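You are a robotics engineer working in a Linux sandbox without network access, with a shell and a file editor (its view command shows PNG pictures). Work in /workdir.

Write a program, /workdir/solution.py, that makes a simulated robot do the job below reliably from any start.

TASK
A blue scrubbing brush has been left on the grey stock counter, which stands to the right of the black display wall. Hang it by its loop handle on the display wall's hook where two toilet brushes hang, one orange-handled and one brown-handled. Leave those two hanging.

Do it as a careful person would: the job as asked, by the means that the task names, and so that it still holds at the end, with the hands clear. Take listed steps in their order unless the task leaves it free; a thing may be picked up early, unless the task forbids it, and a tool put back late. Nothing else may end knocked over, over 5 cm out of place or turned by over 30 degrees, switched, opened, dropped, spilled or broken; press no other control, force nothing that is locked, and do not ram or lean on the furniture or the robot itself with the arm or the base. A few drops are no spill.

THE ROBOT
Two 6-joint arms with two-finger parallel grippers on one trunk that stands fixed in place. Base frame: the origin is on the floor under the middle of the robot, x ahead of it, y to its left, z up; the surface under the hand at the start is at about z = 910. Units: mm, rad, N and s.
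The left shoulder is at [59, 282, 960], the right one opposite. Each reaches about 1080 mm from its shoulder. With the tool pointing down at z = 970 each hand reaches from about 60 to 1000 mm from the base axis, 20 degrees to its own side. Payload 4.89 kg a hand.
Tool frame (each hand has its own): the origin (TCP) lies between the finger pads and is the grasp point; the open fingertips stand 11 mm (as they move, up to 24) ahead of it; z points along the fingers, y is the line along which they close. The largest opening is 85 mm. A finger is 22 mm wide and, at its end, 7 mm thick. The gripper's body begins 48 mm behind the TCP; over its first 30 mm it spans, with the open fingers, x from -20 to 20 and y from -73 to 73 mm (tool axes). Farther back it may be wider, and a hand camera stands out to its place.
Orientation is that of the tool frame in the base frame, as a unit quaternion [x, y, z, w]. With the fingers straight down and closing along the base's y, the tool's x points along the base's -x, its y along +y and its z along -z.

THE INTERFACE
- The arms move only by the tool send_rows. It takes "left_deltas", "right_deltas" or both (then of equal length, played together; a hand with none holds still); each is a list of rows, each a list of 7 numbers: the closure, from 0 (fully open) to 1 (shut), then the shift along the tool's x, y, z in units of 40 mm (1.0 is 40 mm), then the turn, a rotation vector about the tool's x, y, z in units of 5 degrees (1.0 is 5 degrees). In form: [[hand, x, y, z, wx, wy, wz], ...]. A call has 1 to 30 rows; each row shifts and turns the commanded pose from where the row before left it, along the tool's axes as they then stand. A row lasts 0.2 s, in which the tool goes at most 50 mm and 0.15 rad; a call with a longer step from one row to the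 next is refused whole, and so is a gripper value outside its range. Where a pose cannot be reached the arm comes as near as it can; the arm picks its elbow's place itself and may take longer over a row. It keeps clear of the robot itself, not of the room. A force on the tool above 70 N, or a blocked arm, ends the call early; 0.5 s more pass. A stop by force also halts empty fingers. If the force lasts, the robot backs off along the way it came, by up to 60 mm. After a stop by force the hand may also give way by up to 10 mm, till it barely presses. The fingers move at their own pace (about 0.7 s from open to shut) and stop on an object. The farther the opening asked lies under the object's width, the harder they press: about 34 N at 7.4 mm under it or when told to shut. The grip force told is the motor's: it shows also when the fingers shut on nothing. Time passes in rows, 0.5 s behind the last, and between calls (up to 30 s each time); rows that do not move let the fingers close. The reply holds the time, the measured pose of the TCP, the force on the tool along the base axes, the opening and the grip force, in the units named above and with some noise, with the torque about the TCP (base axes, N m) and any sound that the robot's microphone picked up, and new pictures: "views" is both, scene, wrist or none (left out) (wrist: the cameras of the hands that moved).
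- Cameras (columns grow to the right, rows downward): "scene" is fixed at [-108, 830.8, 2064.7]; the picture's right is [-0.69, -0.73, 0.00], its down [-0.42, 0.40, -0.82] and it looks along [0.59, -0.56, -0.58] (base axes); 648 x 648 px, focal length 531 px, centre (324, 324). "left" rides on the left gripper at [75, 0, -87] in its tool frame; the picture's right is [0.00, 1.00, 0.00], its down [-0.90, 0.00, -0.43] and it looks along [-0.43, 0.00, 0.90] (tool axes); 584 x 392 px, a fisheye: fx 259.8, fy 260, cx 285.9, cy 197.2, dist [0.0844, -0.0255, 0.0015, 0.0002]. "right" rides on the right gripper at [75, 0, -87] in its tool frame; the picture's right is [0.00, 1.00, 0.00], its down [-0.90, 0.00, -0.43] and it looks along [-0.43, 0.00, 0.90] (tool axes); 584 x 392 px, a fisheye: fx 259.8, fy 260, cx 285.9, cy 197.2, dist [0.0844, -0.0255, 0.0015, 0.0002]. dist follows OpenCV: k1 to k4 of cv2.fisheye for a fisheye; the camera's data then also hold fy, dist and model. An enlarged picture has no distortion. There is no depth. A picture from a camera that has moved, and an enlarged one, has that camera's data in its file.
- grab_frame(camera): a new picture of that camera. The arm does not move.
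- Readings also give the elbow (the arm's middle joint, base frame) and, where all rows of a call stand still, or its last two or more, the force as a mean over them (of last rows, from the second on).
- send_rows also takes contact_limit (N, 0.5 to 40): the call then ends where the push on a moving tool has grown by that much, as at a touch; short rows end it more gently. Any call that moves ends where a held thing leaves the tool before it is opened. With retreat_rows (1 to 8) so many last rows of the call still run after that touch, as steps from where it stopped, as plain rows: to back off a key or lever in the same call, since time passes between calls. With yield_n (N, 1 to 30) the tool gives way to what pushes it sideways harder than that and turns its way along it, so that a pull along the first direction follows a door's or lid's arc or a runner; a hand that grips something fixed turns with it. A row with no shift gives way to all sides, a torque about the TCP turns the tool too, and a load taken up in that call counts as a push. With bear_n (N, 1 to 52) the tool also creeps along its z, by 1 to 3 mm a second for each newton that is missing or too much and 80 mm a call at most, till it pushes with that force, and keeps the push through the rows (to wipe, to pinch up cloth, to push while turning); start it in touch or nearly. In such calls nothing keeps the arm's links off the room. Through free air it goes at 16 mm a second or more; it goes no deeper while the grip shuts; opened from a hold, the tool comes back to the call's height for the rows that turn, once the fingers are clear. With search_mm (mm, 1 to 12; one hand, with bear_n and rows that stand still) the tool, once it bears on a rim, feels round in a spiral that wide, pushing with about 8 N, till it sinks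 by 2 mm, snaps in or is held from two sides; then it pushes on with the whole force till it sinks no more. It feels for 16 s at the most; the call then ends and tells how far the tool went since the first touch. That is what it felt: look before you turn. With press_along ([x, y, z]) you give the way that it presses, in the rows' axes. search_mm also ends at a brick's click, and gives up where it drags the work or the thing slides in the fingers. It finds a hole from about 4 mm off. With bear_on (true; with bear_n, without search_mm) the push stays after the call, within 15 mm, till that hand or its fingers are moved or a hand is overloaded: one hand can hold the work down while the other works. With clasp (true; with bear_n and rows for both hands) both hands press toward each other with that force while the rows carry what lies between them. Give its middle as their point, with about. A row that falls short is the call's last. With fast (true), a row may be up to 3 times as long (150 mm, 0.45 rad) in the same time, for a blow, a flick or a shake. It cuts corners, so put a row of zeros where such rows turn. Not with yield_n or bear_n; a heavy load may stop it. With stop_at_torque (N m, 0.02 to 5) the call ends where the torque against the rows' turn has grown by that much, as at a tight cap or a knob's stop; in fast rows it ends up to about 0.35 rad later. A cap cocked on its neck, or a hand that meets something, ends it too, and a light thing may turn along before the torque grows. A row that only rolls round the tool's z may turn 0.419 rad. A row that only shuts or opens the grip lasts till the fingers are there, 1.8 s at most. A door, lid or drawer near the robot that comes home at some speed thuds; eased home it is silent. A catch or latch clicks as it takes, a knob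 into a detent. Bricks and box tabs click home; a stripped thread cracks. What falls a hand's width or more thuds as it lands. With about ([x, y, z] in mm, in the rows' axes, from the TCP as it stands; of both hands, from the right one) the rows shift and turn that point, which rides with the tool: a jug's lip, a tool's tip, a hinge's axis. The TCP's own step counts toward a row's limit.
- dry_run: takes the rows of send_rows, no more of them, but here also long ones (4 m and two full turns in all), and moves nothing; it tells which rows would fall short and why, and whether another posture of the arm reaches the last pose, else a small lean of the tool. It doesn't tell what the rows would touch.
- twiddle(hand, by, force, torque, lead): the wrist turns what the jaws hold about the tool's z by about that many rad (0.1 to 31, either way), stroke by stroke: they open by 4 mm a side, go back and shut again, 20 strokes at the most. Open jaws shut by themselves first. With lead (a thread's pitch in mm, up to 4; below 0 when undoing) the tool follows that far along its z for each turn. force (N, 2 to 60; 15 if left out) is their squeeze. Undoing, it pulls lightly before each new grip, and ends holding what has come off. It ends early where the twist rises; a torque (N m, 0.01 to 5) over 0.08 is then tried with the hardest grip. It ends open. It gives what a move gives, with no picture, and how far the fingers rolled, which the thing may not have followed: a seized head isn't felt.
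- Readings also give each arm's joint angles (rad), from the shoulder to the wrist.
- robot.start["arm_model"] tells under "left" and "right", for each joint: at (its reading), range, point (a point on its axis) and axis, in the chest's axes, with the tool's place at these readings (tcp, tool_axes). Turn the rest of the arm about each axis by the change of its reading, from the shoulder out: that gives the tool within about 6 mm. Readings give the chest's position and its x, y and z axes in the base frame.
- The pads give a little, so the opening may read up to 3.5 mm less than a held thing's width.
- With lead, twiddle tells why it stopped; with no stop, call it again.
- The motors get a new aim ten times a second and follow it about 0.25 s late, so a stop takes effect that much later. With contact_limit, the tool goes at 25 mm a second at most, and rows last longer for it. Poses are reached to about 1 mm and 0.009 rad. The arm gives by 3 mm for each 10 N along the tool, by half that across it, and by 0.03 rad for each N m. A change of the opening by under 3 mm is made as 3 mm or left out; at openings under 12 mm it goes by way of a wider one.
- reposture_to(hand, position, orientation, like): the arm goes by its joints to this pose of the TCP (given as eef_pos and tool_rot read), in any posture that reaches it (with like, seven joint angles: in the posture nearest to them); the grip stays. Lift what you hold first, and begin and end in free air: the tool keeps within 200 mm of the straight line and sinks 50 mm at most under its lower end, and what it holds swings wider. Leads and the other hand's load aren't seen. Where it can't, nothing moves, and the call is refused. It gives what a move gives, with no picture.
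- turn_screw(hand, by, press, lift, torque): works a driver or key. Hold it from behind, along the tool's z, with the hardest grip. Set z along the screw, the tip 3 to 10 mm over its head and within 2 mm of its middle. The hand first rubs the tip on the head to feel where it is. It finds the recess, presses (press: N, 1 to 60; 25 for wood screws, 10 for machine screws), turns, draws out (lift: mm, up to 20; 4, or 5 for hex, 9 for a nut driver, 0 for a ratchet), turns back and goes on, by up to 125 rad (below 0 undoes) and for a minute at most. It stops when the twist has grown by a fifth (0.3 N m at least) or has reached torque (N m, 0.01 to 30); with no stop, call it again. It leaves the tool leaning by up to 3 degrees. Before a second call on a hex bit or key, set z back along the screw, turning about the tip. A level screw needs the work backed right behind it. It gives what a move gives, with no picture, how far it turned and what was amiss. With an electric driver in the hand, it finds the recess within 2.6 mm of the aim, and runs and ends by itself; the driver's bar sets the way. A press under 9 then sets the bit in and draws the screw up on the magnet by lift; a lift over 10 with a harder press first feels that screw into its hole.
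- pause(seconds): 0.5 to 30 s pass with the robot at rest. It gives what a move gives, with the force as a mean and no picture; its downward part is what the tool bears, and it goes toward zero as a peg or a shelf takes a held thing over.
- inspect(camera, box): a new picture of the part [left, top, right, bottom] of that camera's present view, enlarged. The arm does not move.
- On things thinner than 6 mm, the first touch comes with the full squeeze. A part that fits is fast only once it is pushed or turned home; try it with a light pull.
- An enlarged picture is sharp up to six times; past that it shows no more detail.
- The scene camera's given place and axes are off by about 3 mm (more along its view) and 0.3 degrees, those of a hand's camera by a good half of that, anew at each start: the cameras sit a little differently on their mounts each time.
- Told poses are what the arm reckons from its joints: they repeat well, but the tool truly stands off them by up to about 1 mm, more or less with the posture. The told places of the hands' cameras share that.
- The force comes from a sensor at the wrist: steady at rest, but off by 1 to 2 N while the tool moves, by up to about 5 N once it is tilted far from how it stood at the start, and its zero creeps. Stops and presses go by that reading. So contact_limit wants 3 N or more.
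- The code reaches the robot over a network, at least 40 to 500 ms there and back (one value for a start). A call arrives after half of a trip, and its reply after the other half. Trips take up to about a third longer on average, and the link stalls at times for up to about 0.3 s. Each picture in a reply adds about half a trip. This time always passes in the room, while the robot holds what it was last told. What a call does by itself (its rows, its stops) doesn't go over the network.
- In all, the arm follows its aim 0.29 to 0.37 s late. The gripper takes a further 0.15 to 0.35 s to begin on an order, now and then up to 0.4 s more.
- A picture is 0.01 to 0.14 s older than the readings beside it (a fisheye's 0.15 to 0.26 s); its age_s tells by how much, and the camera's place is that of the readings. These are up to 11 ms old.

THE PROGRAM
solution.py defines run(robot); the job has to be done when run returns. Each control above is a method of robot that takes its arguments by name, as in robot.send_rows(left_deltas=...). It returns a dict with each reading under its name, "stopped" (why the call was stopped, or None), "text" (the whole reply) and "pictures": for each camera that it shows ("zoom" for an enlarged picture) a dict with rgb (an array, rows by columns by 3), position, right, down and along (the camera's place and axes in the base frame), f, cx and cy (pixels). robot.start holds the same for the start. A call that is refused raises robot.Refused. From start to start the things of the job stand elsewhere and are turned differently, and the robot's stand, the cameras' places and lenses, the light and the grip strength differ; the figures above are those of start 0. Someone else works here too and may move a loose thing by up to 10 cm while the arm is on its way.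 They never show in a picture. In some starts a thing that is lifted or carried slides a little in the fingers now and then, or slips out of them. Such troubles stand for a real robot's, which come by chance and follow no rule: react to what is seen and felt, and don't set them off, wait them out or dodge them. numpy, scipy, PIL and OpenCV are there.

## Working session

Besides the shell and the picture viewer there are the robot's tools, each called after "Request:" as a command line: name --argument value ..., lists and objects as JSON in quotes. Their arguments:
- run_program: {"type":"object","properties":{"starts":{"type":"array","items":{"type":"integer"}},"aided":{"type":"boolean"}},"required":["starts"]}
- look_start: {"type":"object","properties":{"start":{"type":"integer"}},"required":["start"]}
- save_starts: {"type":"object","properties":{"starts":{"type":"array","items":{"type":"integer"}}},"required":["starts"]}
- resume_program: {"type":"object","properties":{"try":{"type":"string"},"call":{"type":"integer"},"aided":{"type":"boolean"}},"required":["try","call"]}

Start 0 reads:
t: 0.0
left_eef_pos: [512.7, 282.1, 1229.6]
left_tool_rot: [0.0, 1.0, 0.0, 0.0]
left_wrist_force: [0.0, 0.0, 0.0]
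left_moment: [0.0, 0.0, 0.0]
left_gripper_width: 85.0
left_grip_force: 0.0
left_joint angles: [0.009, -0.066, 0.0, 1.412, 1.346, 1.571, 0.009]
left_elbow: [32.0, 413.0, 1384.1]
right_eef_pos: [513.0, -282.4, 1229.8]
right_tool_rot: [0.001, 1.0, 0.0, 0.001]
right_wrist_force: [0.0, 0.0, 0.0]
right_moment: [0.0, 0.0, 0.0]
right_gripper_width: 85.0
right_grip_force: 0.1
right_joint angles: [0.009, -0.066, 0.0, 1.412, 1.347, 1.571, 0.009]
right_elbow: [32.0, -412.8, 1383.9]
chest position: [-0.0, -0.1, 960.1]
chest axes: [[1.0, 0.0, 0.0], [0.0, 1.0, 0.0], [0.0, 0.0, 1.0]]
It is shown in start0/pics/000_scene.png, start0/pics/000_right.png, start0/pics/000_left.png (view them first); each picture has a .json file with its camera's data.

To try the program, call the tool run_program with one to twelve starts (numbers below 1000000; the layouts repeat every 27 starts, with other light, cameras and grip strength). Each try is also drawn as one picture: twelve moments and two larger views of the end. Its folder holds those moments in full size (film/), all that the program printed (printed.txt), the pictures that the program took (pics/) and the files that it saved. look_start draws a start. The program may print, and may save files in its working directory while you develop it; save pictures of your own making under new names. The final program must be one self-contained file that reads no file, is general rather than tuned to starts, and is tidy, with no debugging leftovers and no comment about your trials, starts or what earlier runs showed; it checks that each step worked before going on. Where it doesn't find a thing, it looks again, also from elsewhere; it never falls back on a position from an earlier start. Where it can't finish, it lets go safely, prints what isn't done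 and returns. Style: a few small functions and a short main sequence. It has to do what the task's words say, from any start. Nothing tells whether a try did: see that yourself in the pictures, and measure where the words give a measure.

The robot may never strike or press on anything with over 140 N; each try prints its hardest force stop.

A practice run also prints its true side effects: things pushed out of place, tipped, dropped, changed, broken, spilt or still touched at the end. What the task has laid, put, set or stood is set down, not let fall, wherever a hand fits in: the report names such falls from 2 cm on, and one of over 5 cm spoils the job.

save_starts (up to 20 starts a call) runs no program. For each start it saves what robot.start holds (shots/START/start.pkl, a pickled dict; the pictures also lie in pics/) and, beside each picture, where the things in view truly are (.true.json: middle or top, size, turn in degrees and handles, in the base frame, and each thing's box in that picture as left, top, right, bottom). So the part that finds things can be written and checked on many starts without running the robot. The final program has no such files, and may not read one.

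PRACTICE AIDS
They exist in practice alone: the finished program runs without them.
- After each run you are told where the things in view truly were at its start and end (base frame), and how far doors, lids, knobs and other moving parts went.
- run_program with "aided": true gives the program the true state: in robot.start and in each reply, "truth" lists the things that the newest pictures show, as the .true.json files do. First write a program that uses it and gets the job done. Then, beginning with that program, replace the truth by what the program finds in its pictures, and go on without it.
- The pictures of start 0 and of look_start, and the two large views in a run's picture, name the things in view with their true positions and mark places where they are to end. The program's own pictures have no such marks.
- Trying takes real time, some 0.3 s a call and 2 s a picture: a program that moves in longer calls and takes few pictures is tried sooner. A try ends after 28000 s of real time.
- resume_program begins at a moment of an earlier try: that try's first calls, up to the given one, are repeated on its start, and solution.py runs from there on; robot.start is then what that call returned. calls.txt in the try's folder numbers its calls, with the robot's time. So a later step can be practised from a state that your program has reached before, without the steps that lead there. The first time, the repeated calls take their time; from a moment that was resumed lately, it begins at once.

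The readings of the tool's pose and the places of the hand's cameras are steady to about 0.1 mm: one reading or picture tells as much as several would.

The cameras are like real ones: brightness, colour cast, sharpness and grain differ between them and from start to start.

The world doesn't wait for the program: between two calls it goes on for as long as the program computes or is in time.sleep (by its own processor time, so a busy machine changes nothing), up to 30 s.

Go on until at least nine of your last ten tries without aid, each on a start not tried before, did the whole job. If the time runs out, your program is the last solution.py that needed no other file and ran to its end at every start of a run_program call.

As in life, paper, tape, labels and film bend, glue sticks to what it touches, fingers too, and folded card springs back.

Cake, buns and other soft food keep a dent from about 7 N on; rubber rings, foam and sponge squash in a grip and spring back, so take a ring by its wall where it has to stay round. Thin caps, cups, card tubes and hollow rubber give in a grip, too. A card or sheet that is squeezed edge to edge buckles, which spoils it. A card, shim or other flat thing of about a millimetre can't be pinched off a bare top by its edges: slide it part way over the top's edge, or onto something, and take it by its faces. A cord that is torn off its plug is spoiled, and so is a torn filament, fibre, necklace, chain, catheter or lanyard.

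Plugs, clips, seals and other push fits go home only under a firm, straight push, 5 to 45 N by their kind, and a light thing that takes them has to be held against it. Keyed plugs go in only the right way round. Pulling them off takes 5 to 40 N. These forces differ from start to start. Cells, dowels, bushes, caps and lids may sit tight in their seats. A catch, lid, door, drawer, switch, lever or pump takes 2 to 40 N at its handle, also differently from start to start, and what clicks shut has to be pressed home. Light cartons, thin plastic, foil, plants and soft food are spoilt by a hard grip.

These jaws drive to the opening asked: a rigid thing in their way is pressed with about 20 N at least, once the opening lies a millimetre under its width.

```bash
cd /workdir; ls -laR . | head -50; cat start0/pics/*.json; nproc; python3 -c "import cv2, scipy, numpy; print(cv2.__version__, scipy.__version__, numpy.__version__)"
```

```text
.:
total 16
drwxr-xr-x  4 agent agent 4096 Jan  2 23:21 .
drwxr-xr-x 22 root  root  4096 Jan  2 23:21 ..
drwxr-xr-x  2 agent agent 4096 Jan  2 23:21 pics
drwxr-xr-x  3 agent agent 4096 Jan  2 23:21 start0

./pics:
total 8
drwxr-xr-x 2 agent agent 4096 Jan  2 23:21 .
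drwxr-xr-x 4 agent agent 4096 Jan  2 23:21 ..

./start0:
total 12
drwxr-xr-x 3 agent agent 4096 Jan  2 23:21 .
drwxr-xr-x 4 agent agent 4096 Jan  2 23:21 ..
drwxr-xr-x 2 agent agent 4096 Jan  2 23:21 pics

./start0/pics:
total 1268
drwxr-xr-x 2 agent agent   4096 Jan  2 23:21 .
drwxr-xr-x 3 agent agent   4096 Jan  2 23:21 ..
-rw-r--r-- 1 agent agent    271 Jan  1  1970 000_left.json
-rw-r--r-- 1 agent agent 374720 Jan  1  1970 000_left.png
-rw-r--r-- 1 agent agent    270 Jan  1  1970 000_right.json
-rw-r--r-- 1 agent agent 315160 Jan  1  1970 000_right.png
-rw-r--r-- 1 agent agent    198 Jan  1  1970 000_scene.json
-rw-r--r-- 1 agent agent 585472 Jan  1  1970 000_scene.png
{"position": [437.7, 281.6, 1316.7], "right": [0.0013, 1.0, -0.0001], "down": [0.9031, -0.0011, 0.4295], "along": [0.4295, -0.0006, -0.9031], "f": 259.8, "cx": 285.9, "cy": 197.2, "fy": 260.0, "dist": [0.0844, -0.0255, 0.0015, 0.0002], "model": "fisheye", "age_s": 0.193}{"position": [437.3, -282.9, 1317.9], "right": [0.0022, 1.0, 0.0003], "down": [0.9027, -0.002, 0.4302], "along": [0.4302, -0.0007, -0.9027], "f": 259.8, "cx": 285.9, "cy": 197.2, "fy": 260.0, "dist": [0.0844, -0.0255, 0.0015, 0.0002], "model": "fisheye", "age_s": 0.203}{"position": [-108.0, 830.8, 2064.7], "right": [-0.6869, -0.7267, 0.0], "down": [-0.4185, 0.3956, -0.8175], "along": [0.5941, -0.5616, -0.5759], "f": 530.6, "cx": 324.0, "cy": 324.0, "age_s": 0.072}2
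4.12.0 1.16.1 2.3.5
```

View /workdir/start0/pics/000_scene.png

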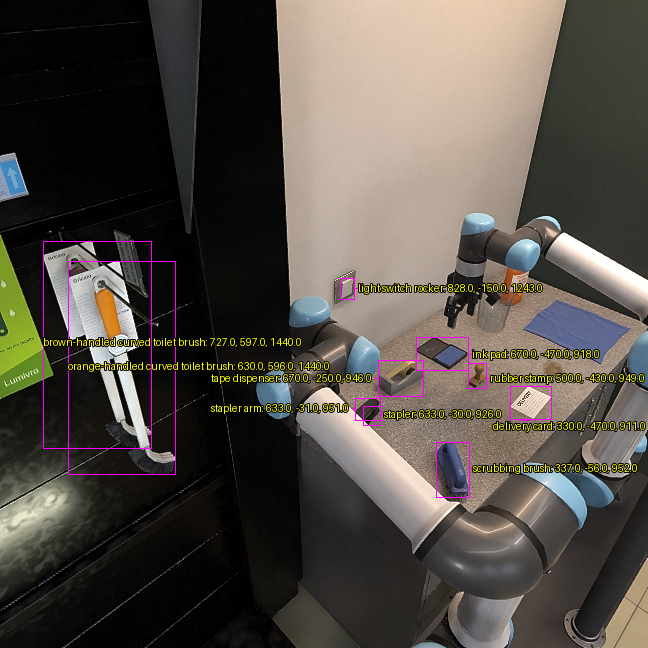

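View /workdir/start0/pics/000_right.png

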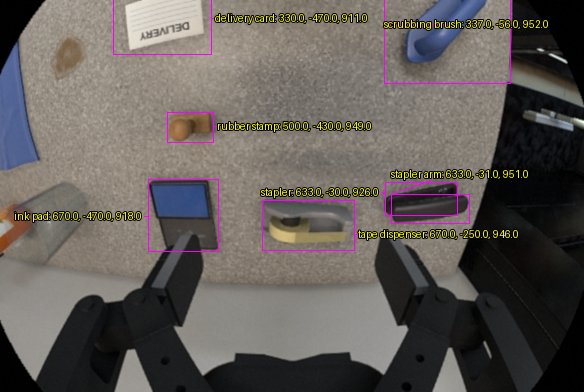

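View /workdir/start0/pics/000_left.png

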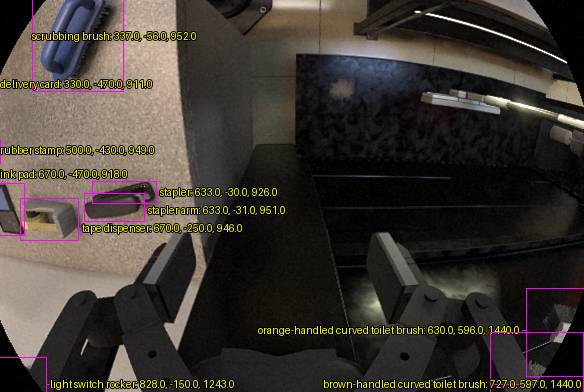

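Request:
save_starts --starts '[0,1,2,3,4,5,6,7,8,9,10,11,12,13]'

```text
shots/0: start.pkl, pics/000_scene.true.json, pics/000_right.true.json, pics/000_left.true.json
shots/1: start.pkl, pics/000_scene.true.json, pics/000_right.true.json, pics/000_left.true.json
shots/2: start.pkl, pics/000_scene.true.json, pics/000_right.true.json, pics/000_left.true.json
shots/3: start.pkl, pics/000_scene.true.json, pics/000_right.true.json, pics/000_left.true.json
shots/4: start.pkl, pics/000_scene.true.json, pics/000_right.true.json, pics/000_left.true.json
shots/5: start.pkl, pics/000_scene.true.json, pics/000_right.true.json, pics/000_left.true.json
shots/6: start.pkl, pics/000_scene.true.json, pics/000_right.true.json, pics/000_left.true.json
shots/7: start.pkl, pics/000_scene.true.json, pics/000_right.true.json, pics/000_left.true.json
shots/8: start.pkl, pics/000_scene.true.json, pics/000_right.true.json, pics/000_left.true.json
shots/9: start.pkl, pics/000_scene.true.json, pics/000_right.true.json, pics/000_left.true.json
shots/10: start.pkl, pics/000_scene.true.json, pics/000_right.true.json, pics/000_left.true.json
shots/11: start.pkl, pics/000_scene.true.json, pics/000_right.true.json, pics/000_left.true.json
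shots/12: start.pkl, pics/000_scene.true.json, pics/000_right.true.json, pics/000_left.true.json
shots/13: start.pkl, pics/000_scene.true.json, pics/000_right.true.json, pics/000_left.true.json
```

Request:
look_start --start 1

```text
t: 0.0
left_eef_pos: [512.8, 282.2, 1229.6]
left_tool_rot: [0.0, 1.0, 0.0, 0.0]
left_wrist_force: [0.0, 0.0, 0.0]
left_moment: [0.0, 0.0, 0.0]
left_gripper_width: 85.2
left_grip_force: 0.1
left_joint angles: [0.009, -0.066, 0.0, 1.412, 1.346, 1.571, 0.009]
left_elbow: [31.9, 413.2, 1384.0]
right_eef_pos: [512.8, -281.9, 1229.4]
right_tool_rot: [0.0, 1.0, 0.0, 0.0]
right_wrist_force: [0.0, 0.0, 0.0]
right_moment: [0.0, 0.0, 0.0]
right_gripper_width: 85.2
right_grip_force: 0.1
right_joint angles: [0.009, -0.066, 0.0, 1.412, 1.346, 1.571, 0.009]
right_elbow: [32.2, -412.9, 1384.2]
chest position: [0.2, 0.1, 960.1]
chest axes: [[1.0, 0.0, 0.0], [0.0, 1.0, 0.0], [0.0, 0.0, 1.0]]
pictures: runs/002_start1/pics/000_scene.png, runs/002_start1/pics/000_right.png, runs/002_start1/pics/000_left.png
```

```bash
cd /workdir; ls shots/0 shots/0/pics; cat shots/0/pics/000_scene.true.json; python3 -c "
import pickle,json
s=pickle.load(open('shots/0/start.pkl','rb'))
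for k,v in s.items():
    if k!='pictures': print(k,v)
print({k:list(v) for k,v in s['pictures'].items()})
for i in range(14):
    t=json.load(open(f'shots/{i}/pics/000_scene.true.json'))
    print(i)
    for o in (t if isinstance(t,list) else t.get('things',t)):
        if 'brush' in str(o): print('  ',o)
"
```

```text
shots/0:
pics
start.pkl

shots/0/pics:
000_left.json
000_left.png
000_left.true.json
000_right.json
000_right.png
000_right.true.json
000_scene.json
000_scene.png
000_scene.true.json
{"time_s": 0.0, "things": [{"name": "scrubbing brush", "centre": [337.0, -56.0, 952.0], "size": [163.0, 63.0, 84.0], "yaw": -40.0, "tilt": 0, "foot_top_z": [910.0, 994.0], "handles": [[330.0, -50.0, 985.0]], "box": [436, 442, 469, 497]}, {"name": "brush hook", "top": [607.0, 599.0, 1659.0], "size": [5.0, 305.0], "yaw": -90.0}, {"name": "rubber stamp", "centre": [500.0, -430.0, 949.0], "size": [62.0, 32.0, 78.0], "yaw": -90.0, "tilt": 0, "foot_top_z": [910.0, 988.0], "handles": [[500.0, -430.0, 971.0]], "box": [468, 363, 486, 388]}, {"name": "light switch rocker", "centre": [828.0, -150.0, 1243.0], "handles": [[828.0, -150.0, 1223.0]], "moves": "turns", "axis": [0.0, -1.0, 0.0], "pivot": [829.0, -150.0, 1243.0], "now": 7.0, "shut_open": [-7.0, 7.0], "box": [340, 278, 354, 299]}, {"name": "tape dispenser", "centre": [670.0, -250.0, 946.0], "size": [150.0, 58.0, 72.0], "yaw": -96.0, "tilt": 0, "foot_top_z": [910.0, 982.0], "box": [378, 360, 423, 396]}, {"name": "orange-handled curved toilet brush", "centre": [630.0, 596.0, 1440.0], "size": [90.0, 27.0, 467.0], "yaw": -90.0, "tilt": 1, "foot_top_z": [1207.0, 1674.0], "box": [68, 261, 175, 474]}, {"name": "ink pad", "centre": [670.0, -470.0, 918.0], "size": [110.0, 144.0, 16.0], "yaw": -90.0, "tilt": 0, "foot_top_z": [910.0, 926.0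], "box": [416, 337, 468, 370]}, {"name": "stapler arm", "centre": [633.0, -31.0, 951.0], "handles": [[625.0, 9.0, 966.0]], "moves": "turns", "axis": [-0.98, -0.21, 0.0], "pivot": [645.0, -88.0, 934.0], "now": -0.0, "shut_open": [0.0, 9.0], "box": [355, 398, 380, 420]}, {"name": "stapler", "centre": [633.0, -30.0, 926.0], "size": [150.0, 38.0, 32.0], "yaw": -78.0, "tilt": 0, "foot_top_z": [910.0, 942.0], "box": [363, 406, 380, 425]}, {"name": "delivery card", "centre": [330.0, -470.0, 911.0], "size": [127.0, 76.0, 2.0], "yaw": -86.0, "tilt": 0, "foot_top_z": [910.0, 912.0], "box": [510, 386, 551, 419]}, {"name": "brown-handled curved toilet brush", "centre": [727.0, 597.0, 1440.0], "size": [90.0, 26.0, 467.0], "yaw": -90.0, "tilt": 1, "foot_top_z": [1206.0, 1674.0], "box": [43, 241, 151, 448]}]}stopped None
text t: 0.0
left_eef_pos: [512.7, 282.1, 1229.6]
left_tool_rot: [0.0, 1.0, 0.0, 0.0]
left_wrist_force: [0.0, 0.0, 0.0]
left_moment: [0.0, 0.0, 0.0]
left_gripper_width: 85.0
left_grip_force: 0.0
left_joint angles: [0.009, -0.066, 0.0, 1.412, 1.346, 1.571, 0.009]
left_elbow: [32.0, 413.0, 1384.1]
right_eef_pos: [513.0, -282.4, 1229.8]
right_tool_rot: [0.001, 1.0, 0.0, 0.001]
right_wrist_force: [0.0, 0.0, 0.0]
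right_moment: [0.0, 0.0, 0.0]
right_gripper_width: 85.0
right_grip_force: 0.1
right_joint angles: [0.009, -0.066, 0.0, 1.412, 1.347, 1.571, 0.009]
right_elbow: [32.0, -412.8, 1383.9]
chest position: [-0.0, -0.1, 960.1]
chest axes: [[1.0, 0.0, 0.0], [0.0, 1.0, 0.0], [0.0, 0.0, 1.0]]
t 0.0
left_eef_pos [512.7, 282.1, 1229.6]
left_tool_rot [0.0, 1.0, 0.0, 0.0]
left_wrist_force [0.0, 0.0, 0.0]
left_moment [0.0, 0.0, 0.0]
left_gripper_width 85.0
left_grip_force 0.0
left_joint angles [0.009, -0.066, 0.0, 1.412, 1.346, 1.571, 0.009]
left_elbow [32.0, 413.0, 1384.1]
right_eef_pos [513.0, -282.4, 1229.8]
right_tool_rot [0.001, 1.0, 0.0, 0.001]
right_wrist_force [0.0, 0.0, 0.0]
right_moment [0.0, 0.0, 0.0]
right_gripper_width 85.0
right_grip_force 0.1
right_joint angles [0.009, -0.066, 0.0, 1.412, 1.347, 1.571, 0.009]
right_elbow [32.0, -412.8, 1383.9]
chest position [-0.0, -0.1, 960.1]
chest axes [[1.0, 0.0, 0.0], [0.0, 1.0, 0.0], [0.0, 0.0, 1.0]]
arm_model {'left': {'at': [0.00855, -0.06632, 0.0, 1.41249, 1.34582, 1.57062, 0.0082], 'range': [[-2.96706, 2.96706], [-1.65806, 1.95477], [0.0, 0.0], [0.03491, 2.86234], [-1.15192, 4.76475], [-2.96706, 2.96706], [-3.05433, 3.05433]], 'point': [[60.0, 420.0, 0.0], [58.8, 282.0, 0.0], [58.8, 282.0, 0.0], [31.7, 413.2, 424.1], [413.9, 410.0, 511.4], [412.8, 283.0, 511.4], [512.8, 282.1, 411.4]], 'axis': [[0.0, 0.0, -1.0], [0.0085, 1.0, 0.0], [0.0, 0.0, 0.0], [0.0085, 1.0, 0.0], [-0.0085, -1.0, 0.0], [1.0, -0.0085, -0.0003], [0.0003, 0.0003, 1.0]], 'slides': [False, False, False, False, False, False, False], 'tcp': [512.7, 282.1, 269.3], 'tool_axes': [[-1.0, 0.0003, 0.0003], [0.0003, 1.0, -0.0003], [-0.0003, -0.0003, -1.0]]}, 'right': {'at': [0.00803, -0.06632, 0.0, 1.4118, 1.34652, 1.57097, 0.00942], 'range': [[-2.96706, 2.96706], [-1.65806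, 1.95477], [0.0, 0.0], [0.03491, 2.86234], [-1.15192, 4.76475], [-2.96706, 2.96706], [-3.05433, 3.05433]], 'point': [[60.0, -420.0, 0.0], [58.9, -282.0, 0.0], [58.9, -282.0, 0.0], [31.8, -413.2, 424.1], [413.9, -410.2, 511.6], [412.9, -283.2, 511.6], [513.0, -282.4, 411.7]], 'axis': [[0.0, 0.0, 1.0], [-0.008, 1.0, 0.0], [0.0, 0.0, 0.0], [-0.008, 1.0, 0.0], [0.008, -1.0, 0.0], [-1.0, -0.008, -0.001], [0.001, -0.0002, -1.0]], 'slides': [False, False, False, False, False, False, False], 'tcp': [513.1, -282.4, 269.7], 'tool_axes': [[-1.0, 0.0015, -0.001], [0.0015, 1.0, -0.0002], [0.001, -0.0002, -1.0]]}}
{'scene': ['position', 'right', 'down', 'along', 'f', 'cx', 'cy', 'age_s', 'rgb'], 'right': ['position', 'right', 'down', 'along', 'f', 'cx', 'cy', 'fy', 'dist', 'model', 'age_s', 'rgb'], 'left': ['position', 'right', 'down', 'along', 'f', 'cx', 'cy', 'fy', 'dist', 'model', 'age_s', 'rgb']}
0
   {'name': 'scrubbing brush', 'centre': [337.0, -56.0, 952.0], 'size': [163.0, 63.0, 84.0], 'yaw': -40.0, 'tilt': 0, 'foot_top_z': [910.0, 994.0], 'handles': [[330.0, -50.0, 985.0]], 'box': [436, 442, 469, 497]}
   {'name': 'brush hook', 'top': [607.0, 599.0, 1659.0], 'size': [5.0, 305.0], 'yaw': -90.0}
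   {'name': 'orange-handled curved toilet brush', 'centre': [630.0, 596.0, 1440.0], 'size': [90.0, 27.0, 467.0], 'yaw': -90.0, 'tilt': 1, 'foot_top_z': [1207.0, 1674.0], 'box': [68, 261, 175, 474]}
   {'name': 'brown-handled curved toilet brush', 'centre': [727.0, 597.0, 1440.0], 'size': [90.0, 26.0, 467.0], 'yaw': -90.0, 'tilt': 1, 'foot_top_z': [1206.0, 1674.0], 'box': [43, 241, 151, 448]}
1
   {'name': 'scrubbing brush', 'centre': [455.0, -71.0, 952.0], 'size': [163.0, 63.0, 84.0], 'yaw': -67.0, 'tilt': 0, 'foot_top_z': [910.0, 994.0], 'handles': [[451.0, -62.0, 985.0]], 'box': [419, 487, 469, 534]}
   {'name': 'brush hook', 'top': [657.0, 599.0, 1659.0], 'size': [5.0, 305.0], 'yaw': -90.0}
   {'name': 'orange-handled curved toilet brush', 'centre': [680.0, 596.0, 1440.0], 'size': [90.0, 27.0, 467.0], 'yaw': -90.0, 'tilt': 1, 'foot_top_z': [1207.0, 1674.0], 'box': [74, 214, 158, 425]}
   {'name': 'brown-handled curved toilet brush', 'centre': [777.0, 597.0, 1440.0], 'size': [90.0, 26.0, 467.0], 'yaw': -90.0, 'tilt': 1, 'foot_top_z': [1206.0, 1674.0], 'box': [79, 200, 155, 399]}
2
   {'name': 'scrubbing brush', 'centre': [551.0, -286.0, 952.0], 'size': [163.0, 63.0, 84.0], 'yaw': 38.0, 'tilt': 0, 'foot_top_z': [910.0, 994.0], 'handles': [[544.0, -292.0, 985.0]], 'box': [450, 425, 503, 464]}
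   {'name': 'brush hook', 'top': [657.0, 599.0, 1659.0], 'size': [5.0, 305.0], 'yaw': -90.0}
   {'name': 'orange-handled curved toilet brush', 'centre': [680.0, 596.0, 1440.0], 'size': [90.0, 27.0, 467.0], 'yaw': -90.0, 'tilt': 1, 'foot_top_z': [1207.0, 1674.0], 'box': [93, 250, 178, 415]}
   {'name': 'brown-handled curved toilet brush', 'centre': [777.0, 597.0, 1440.0], 'size': [90.0, 26.0, 467.0], 'yaw': -90.0, 'tilt': 1, 'foot_top_z': [1206.0, 1674.0], 'box': [98, 228, 177, 388]}
3
   {'name': 'scrubbing brush', 'centre': [358.0, -67.0, 952.0], 'size': [163.0, 63.0, 84.0], 'yaw': -82.0, 'tilt': 0, 'foot_top_z': [910.0, 994.0], 'handles': [[356.0, -57.0, 985.0]], 'box': [436, 452, 470, 497]}
   {'name': 'brush hook', 'top': [607.0, 599.0, 1659.0], 'size': [5.0, 305.0], 'yaw': -90.0}
   {'name': 'orange-handled curved toilet brush', 'centre': [630.0, 596.0, 1440.0], 'size': [90.0, 27.0, 467.0], 'yaw': -90.0, 'tilt': 1, 'foot_top_z': [1207.0, 1674.0], 'box': [69, 271, 176, 498]}
   {'name': 'brown-handled curved toilet brush', 'centre': [727.0, 597.0, 1440.0], 'size': [90.0, 26.0, 467.0], 'yaw': -90.0, 'tilt': 1, 'foot_top_z': [1206.0, 1674.0], 'box': [41, 252, 148, 470]}
4
   {'name': 'scrubbing brush', 'centre': [427.0, -218.0, 952.0], 'size': [163.0, 63.0, 84.0], 'yaw': 11.0, 'tilt': 0, 'foot_top_z': [910.0, 994.0], 'handles': [[417.0, -219.0, 985.0]], 'box': [439, 428, 492, 471]}
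   {'name': 'brush hook', 'top': [607.0, 599.0, 1659.0], 'size': [5.0, 305.0], 'yaw': -90.0}
   {'name': 'orange-handled curved toilet brush', 'centre': [630.0, 596.0, 1440.0], 'size': [90.0, 27.0, 467.0], 'yaw': -90.0, 'tilt': 1, 'foot_top_z': [1207.0, 1674.0], 'box': [61, 279, 166, 475]}
   {'name': 'brown-handled curved toilet brush', 'centre': [727.0, 597.0, 1440.0], 'size': [90.0, 26.0, 467.0], 'yaw': -90.0, 'tilt': 1, 'foot_top_z': [1206.0, 1674.0], 'box': [47, 257, 149, 446]}
5
   {'name': 'scrubbing brush', 'centre': [293.0, 46.0, 952.0], 'size': [163.0, 63.0, 84.0], 'yaw': 17.0, 'tilt': 0, 'foot_top_z': [910.0, 994.0], 'handles': [[284.0, 43.0, 985.0]], 'box': [417, 390, 477, 427]}
   {'name': 'brush hook', 'top': [607.0, 599.0, 1659.0], 'size': [5.0, 305.0], 'yaw': -90.0}
   {'name': 'orange-handled curved toilet brush', 'centre': [630.0, 596.0, 1440.0], 'size': [90.0, 27.0, 467.0], 'yaw': -90.0, 'tilt': 1, 'foot_top_z': [1207.0, 1674.0], 'box': [92, 287, 206, 448]}
   {'name': 'brown-handled curved toilet brush', 'centre': [727.0, 597.0, 1440.0], 'size': [90.0, 26.0, 467.0], 'yaw': -90.0, 'tilt': 1, 'foot_top_z': [1206.0, 1674.0], 'box': [49, 254, 174, 420]}
6
   {'name': 'scrubbing brush', 'centre': [427.0, -40.0, 952.0], 'size': [163.0, 63.0, 84.0], 'yaw': -37.0, 'tilt': 0, 'foot_top_z': [910.0, 994.0], 'handles': [[420.0, -34.0, 985.0]], 'box': [429, 364, 461, 421]}
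   {'name': 'brush hook', 'top': [607.0, 599.0, 1659.0], 'size': [5.0, 305.0], 'yaw': -90.0}
   {'name': 'orange-handled curved toilet brush', 'centre': [630.0, 596.0, 1440.0], 'size': [90.0, 27.0, 467.0], 'yaw': -90.0, 'tilt': 1, 'foot_top_z': [1207.0, 1674.0], 'box': [80, 276, 201, 452]}
   {'name': 'brown-handled curved toilet brush', 'centre': [727.0, 597.0, 1440.0], 'size': [90.0, 26.0, 467.0], 'yaw': -90.0, 'tilt': 1, 'foot_top_z': [1206.0, 1674.0], 'box': [44, 239, 172, 419]}
7
   {'name': 'scrubbing brush', 'centre': [461.0, -93.0, 952.0], 'size': [163.0, 63.0, 84.0], 'yaw': -27.0, 'tilt': 0, 'foot_top_z': [910.0, 994.0], 'handles': [[453.0, -89.0, 985.0]], 'box': [434, 370, 471, 422]}
   {'name': 'brush hook', 'top': [657.0, 599.0, 1659.0], 'size': [5.0, 305.0], 'yaw': -90.0}
   {'name': 'orange-handled curved toilet brush', 'centre': [680.0, 596.0, 1440.0], 'size': [90.0, 27.0, 467.0], 'yaw': -90.0, 'tilt': 1, 'foot_top_z': [1207.0, 1674.0], 'box': [80, 281, 197, 459]}
   {'name': 'brown-handled curved toilet brush', 'centre': [777.0, 597.0, 1440.0], 'size': [90.0, 26.0, 467.0], 'yaw': -90.0, 'tilt': 1, 'foot_top_z': [1206.0, 1674.0], 'box': [47, 249, 170, 428]}
8
   {'name': 'scrubbing brush', 'centre': [324.0, 26.0, 952.0], 'size': [163.0, 63.0, 84.0], 'yaw': 12.0, 'tilt': 0, 'foot_top_z': [910.0, 994.0], 'handles': [[315.0, 24.0, 985.0]], 'box': [421, 447, 467, 510]}
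   {'name': 'brush hook', 'top': [607.0, 599.0, 1659.0], 'size': [5.0, 305.0], 'yaw': -90.0}
   {'name': 'orange-handled curved toilet brush', 'centre': [630.0, 596.0, 1440.0], 'size': [90.0, 27.0, 467.0], 'yaw': -90.0, 'tilt': 1, 'foot_top_z': [1207.0, 1674.0], 'box': [93, 187, 194, 357]}
   {'name': 'brown-handled curved toilet brush', 'centre': [727.0, 597.0, 1440.0], 'size': [90.0, 26.0, 467.0], 'yaw': -90.0, 'tilt': 1, 'foot_top_z': [1206.0, 1674.0], 'box': [95, 151, 191, 323]}
9
   {'name': 'scrubbing brush', 'centre': [379.0, 35.0, 952.0], 'size': [163.0, 63.0, 84.0], 'yaw': -166.0, 'tilt': 0, 'foot_top_z': [910.0, 994.0], 'handles': [[388.0, 37.0, 985.0]], 'box': [410, 453, 454, 519]}
   {'name': 'brush hook', 'top': [607.0, 599.0, 1659.0], 'size': [5.0, 305.0], 'yaw': -90.0}
   {'name': 'orange-handled curved toilet brush', 'centre': [630.0, 596.0, 1440.0], 'size': [90.0, 27.0, 467.0], 'yaw': -90.0, 'tilt': 1, 'foot_top_z': [1207.0, 1674.0], 'box': [104, 187, 200, 361]}
   {'name': 'brown-handled curved toilet brush', 'centre': [727.0, 597.0, 1440.0], 'size': [90.0, 26.0, 467.0], 'yaw': -90.0, 'tilt': 1, 'foot_top_z': [1206.0, 1674.0], 'box': [112, 152, 201, 327]}
10
   {'name': 'scrubbing brush', 'centre': [345.0, -19.0, 952.0], 'size': [163.0, 63.0, 84.0], 'yaw': -80.0, 'tilt': 0, 'foot_top_z': [910.0, 994.0], 'handles': [[344.0, -9.0, 985.0]], 'box': [414, 459, 471, 505]}
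   {'name': 'brush hook', 'top': [607.0, 599.0, 1659.0], 'size': [5.0, 305.0], 'yaw': -90.0}
   {'name': 'orange-handled curved toilet brush', 'centre': [630.0, 596.0, 1440.0], 'size': [90.0, 27.0, 467.0], 'yaw': -90.0, 'tilt': 1, 'foot_top_z': [1207.0, 1674.0], 'box': [79, 219, 180, 397]}
   {'name': 'brown-handled curved toilet brush', 'centre': [727.0, 597.0, 1440.0], 'size': [90.0, 26.0, 467.0], 'yaw': -90.0, 'tilt': 1, 'foot_top_z': [1206.0, 1674.0], 'box': [77, 189, 174, 365]}
11
   {'name': 'scrubbing brush', 'centre': [462.0, -142.0, 952.0], 'size': [163.0, 63.0, 84.0], 'yaw': 27.0, 'tilt': 0, 'foot_top_z': [910.0, 994.0], 'handles': [[454.0, -146.0, 985.0]], 'box': [437, 439, 489, 476]}
   {'name': 'brush hook', 'top': [607.0, 649.0, 1659.0], 'size': [5.0, 305.0], 'yaw': -90.0}
   {'name': 'orange-handled curved toilet brush', 'centre': [630.0, 646.0, 1440.0], 'size': [90.0, 27.0, 467.0], 'yaw': -90.0, 'tilt': 1, 'foot_top_z': [1207.0, 1674.0], 'box': [76, 291, 182, 539]}
12
   {'name': 'scrubbing brush', 'centre': [360.0, -152.0, 952.0], 'size': [163.0, 63.0, 84.0], 'yaw': -166.0, 'tilt': 0, 'foot_top_z': [910.0, 994.0], 'handles': [[369.0, -150.0, 985.0]], 'box': [438, 422, 485, 469]}
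   {'name': 'brush hook', 'top': [657.0, 649.0, 1659.0], 'size': [5.0, 305.0], 'yaw': -90.0}
   {'name': 'orange-handled curved toilet brush', 'centre': [680.0, 646.0, 1440.0], 'size': [90.0, 27.0, 467.0], 'yaw': -90.0, 'tilt': 1, 'foot_top_z': [1207.0, 1674.0], 'box': [81, 241, 174, 397]}
13
   {'name': 'scrubbing brush', 'centre': [395.0, -259.0, 952.0], 'size': [163.0, 63.0, 84.0], 'yaw': 123.0, 'tilt': 0, 'foot_top_z': [910.0, 994.0], 'handles': [[400.0, -267.0, 985.0]], 'box': [455, 380, 482, 425]}
   {'name': 'brush hook', 'top': [607.0, 599.0, 1659.0], 'size': [5.0, 305.0], 'yaw': -90.0}
   {'name': 'orange-handled curved toilet brush', 'centre': [630.0, 596.0, 1440.0], 'size': [90.0, 27.0, 467.0], 'yaw': -90.0, 'tilt': 1, 'foot_top_z': [1207.0, 1674.0], 'box': [81, 267, 183, 412]}
   {'name': 'brown-handled curved toilet brush', 'centre': [727.0, 597.0, 1440.0], 'size': [90.0, 26.0, 467.0], 'yaw': -90.0, 'tilt': 1, 'foot_top_z': [1206.0, 1674.0], 'box': [73, 239, 173, 384]}
```

View /workdir/runs/002_start1/pics/000_scene.png

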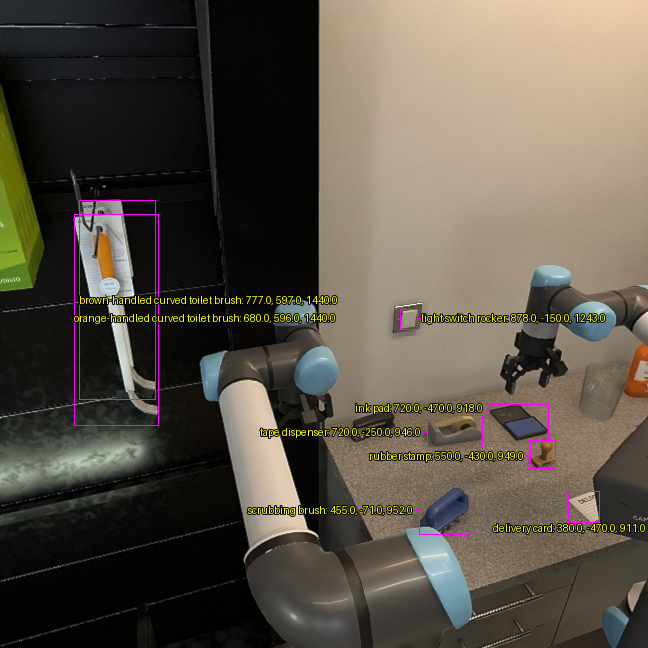

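```bash
cd /workdir; mkdir -p dev; python3 -c "
import pickle,cv2,numpy as np
ims=[]
for i in range(12):
    s=pickle.load(open(f'shots/{i}/start.pkl','rb'))
    p=s['pictures']['scene']
    print(i,p['position'],p['along'],p['f'],p['rgb'].shape, s['pictures']['left']['rgb'].shape, s['pictures']['left']['f'], s['pictures']['left']['position'], s['left_eef_pos'], s['chest position'])
    ims.append(cv2.resize(p['rgb'][...,::-1],(648,648)))
cv2.imwrite('dev/m1.png',np.vstack([np.hstack(ims[i*3:i*3+3]) for i in range(2)]))
cv2.imwrite('dev/m2.png',np.vstack([np.hstack(ims[i*3:i*3+3]) for i in range(2,4)]))
"
```

```text
0 [-108.   830.8 2064.7] [ 0.5941 -0.5616 -0.5759] 530.6 (648, 648, 3) (392, 584, 3) 259.8 [ 437.7  281.6 1316.7] [512.7, 282.1, 1229.6] [-0.0, -0.1, 960.1]
1 [-335.9  505.8 1975.8] [ 0.8357 -0.2713 -0.4776] 540.0 (648, 648, 3) (392, 584, 3) 259.8 [ 438.   281.4 1316.9] [512.8, 282.2, 1229.6] [0.2, 0.1, 960.1]
2 [-222.3  413.2 2150.7] [ 0.7565 -0.2106 -0.6192] 473.9 (648, 648, 3) (392, 584, 3) 259.8 [ 437.8  281.6 1317. ] [512.9, 281.8, 1229.6] [-0.4, -0.0, 960.0]
3 [ -75.7  873.4 2035.8] [ 0.5852 -0.6074 -0.5372] 538.8 (648, 648, 3) (392, 584, 3) 259.8 [ 437.7  281.6 1317.2] [512.6, 282.2, 1229.9] [-0.0, -0.1, 960.1]
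4 [-172.7  700.2 2096.8] [ 0.6641 -0.4763 -0.5762] 514.1 (648, 648, 3) (392, 584, 3) 259.8 [ 437.7  281.3 1317.5] [512.7, 282.0, 1230.0] [-0.0, 0.1, 959.9]
5 [ 135.1  779.2 2258.4] [ 0.362  -0.4549 -0.8136] 540.0 (648, 648, 3) (392, 584, 3) 259.8 [ 438.   281.5 1317.1] [513.0, 281.7, 1229.9] [-0.0, -0.1, 960.0]
6 [  81.6  728.6 2240.9] [ 0.4431 -0.4184 -0.7929] 564.7 (648, 648, 3) (392, 584, 3) 259.8 [ 437.7  281.4 1316.8] [512.6, 282.1, 1229.4] [-0.1, 0.0, 960.0]
7 [ 107.4  749.6 2221. ] [ 0.4636 -0.4586 -0.7581] 546.1 (648, 648, 3) (392, 584, 3) 259.8 [ 438.2  281.3 1316.9] [513.0, 281.9, 1229.4] [-0.0, 0.1, 960.0]
8 [-142.1  417.5 2292.3] [ 0.5851 -0.1235 -0.8015] 575.4 (648, 648, 3) (392, 584, 3) 259.8 [ 437.8  281.7 1317.4] [512.9, 282.4, 1230.0] [-0.0, -0.0, 960.1]
9 [-151.8  346.8 2280.1] [ 0.6194 -0.0537 -0.7832] 577.6 (648, 648, 3) (392, 584, 3) 259.8 [ 437.5  281.6 1317.6] [512.8, 282.3, 1230.4] [0.1, -0.0, 959.9]
10 [-199.1  498.7 2213.4] [ 0.6576 -0.2273 -0.7182] 541.8 (648, 648, 3) (392, 584, 3) 259.8 [ 438.3  281.5 1317. ] [512.9, 282.3, 1229.7] [-0.0, 0.1, 959.9]
11 [  -5.5  945.2 2025.9] [ 0.5706 -0.6462 -0.5068] 557.9 (648, 648, 3) (392, 584, 3) 259.8 [ 438.   281.6 1316.5] [512.7, 282.0, 1229.0] [0.0, -0.1, 960.1]
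```

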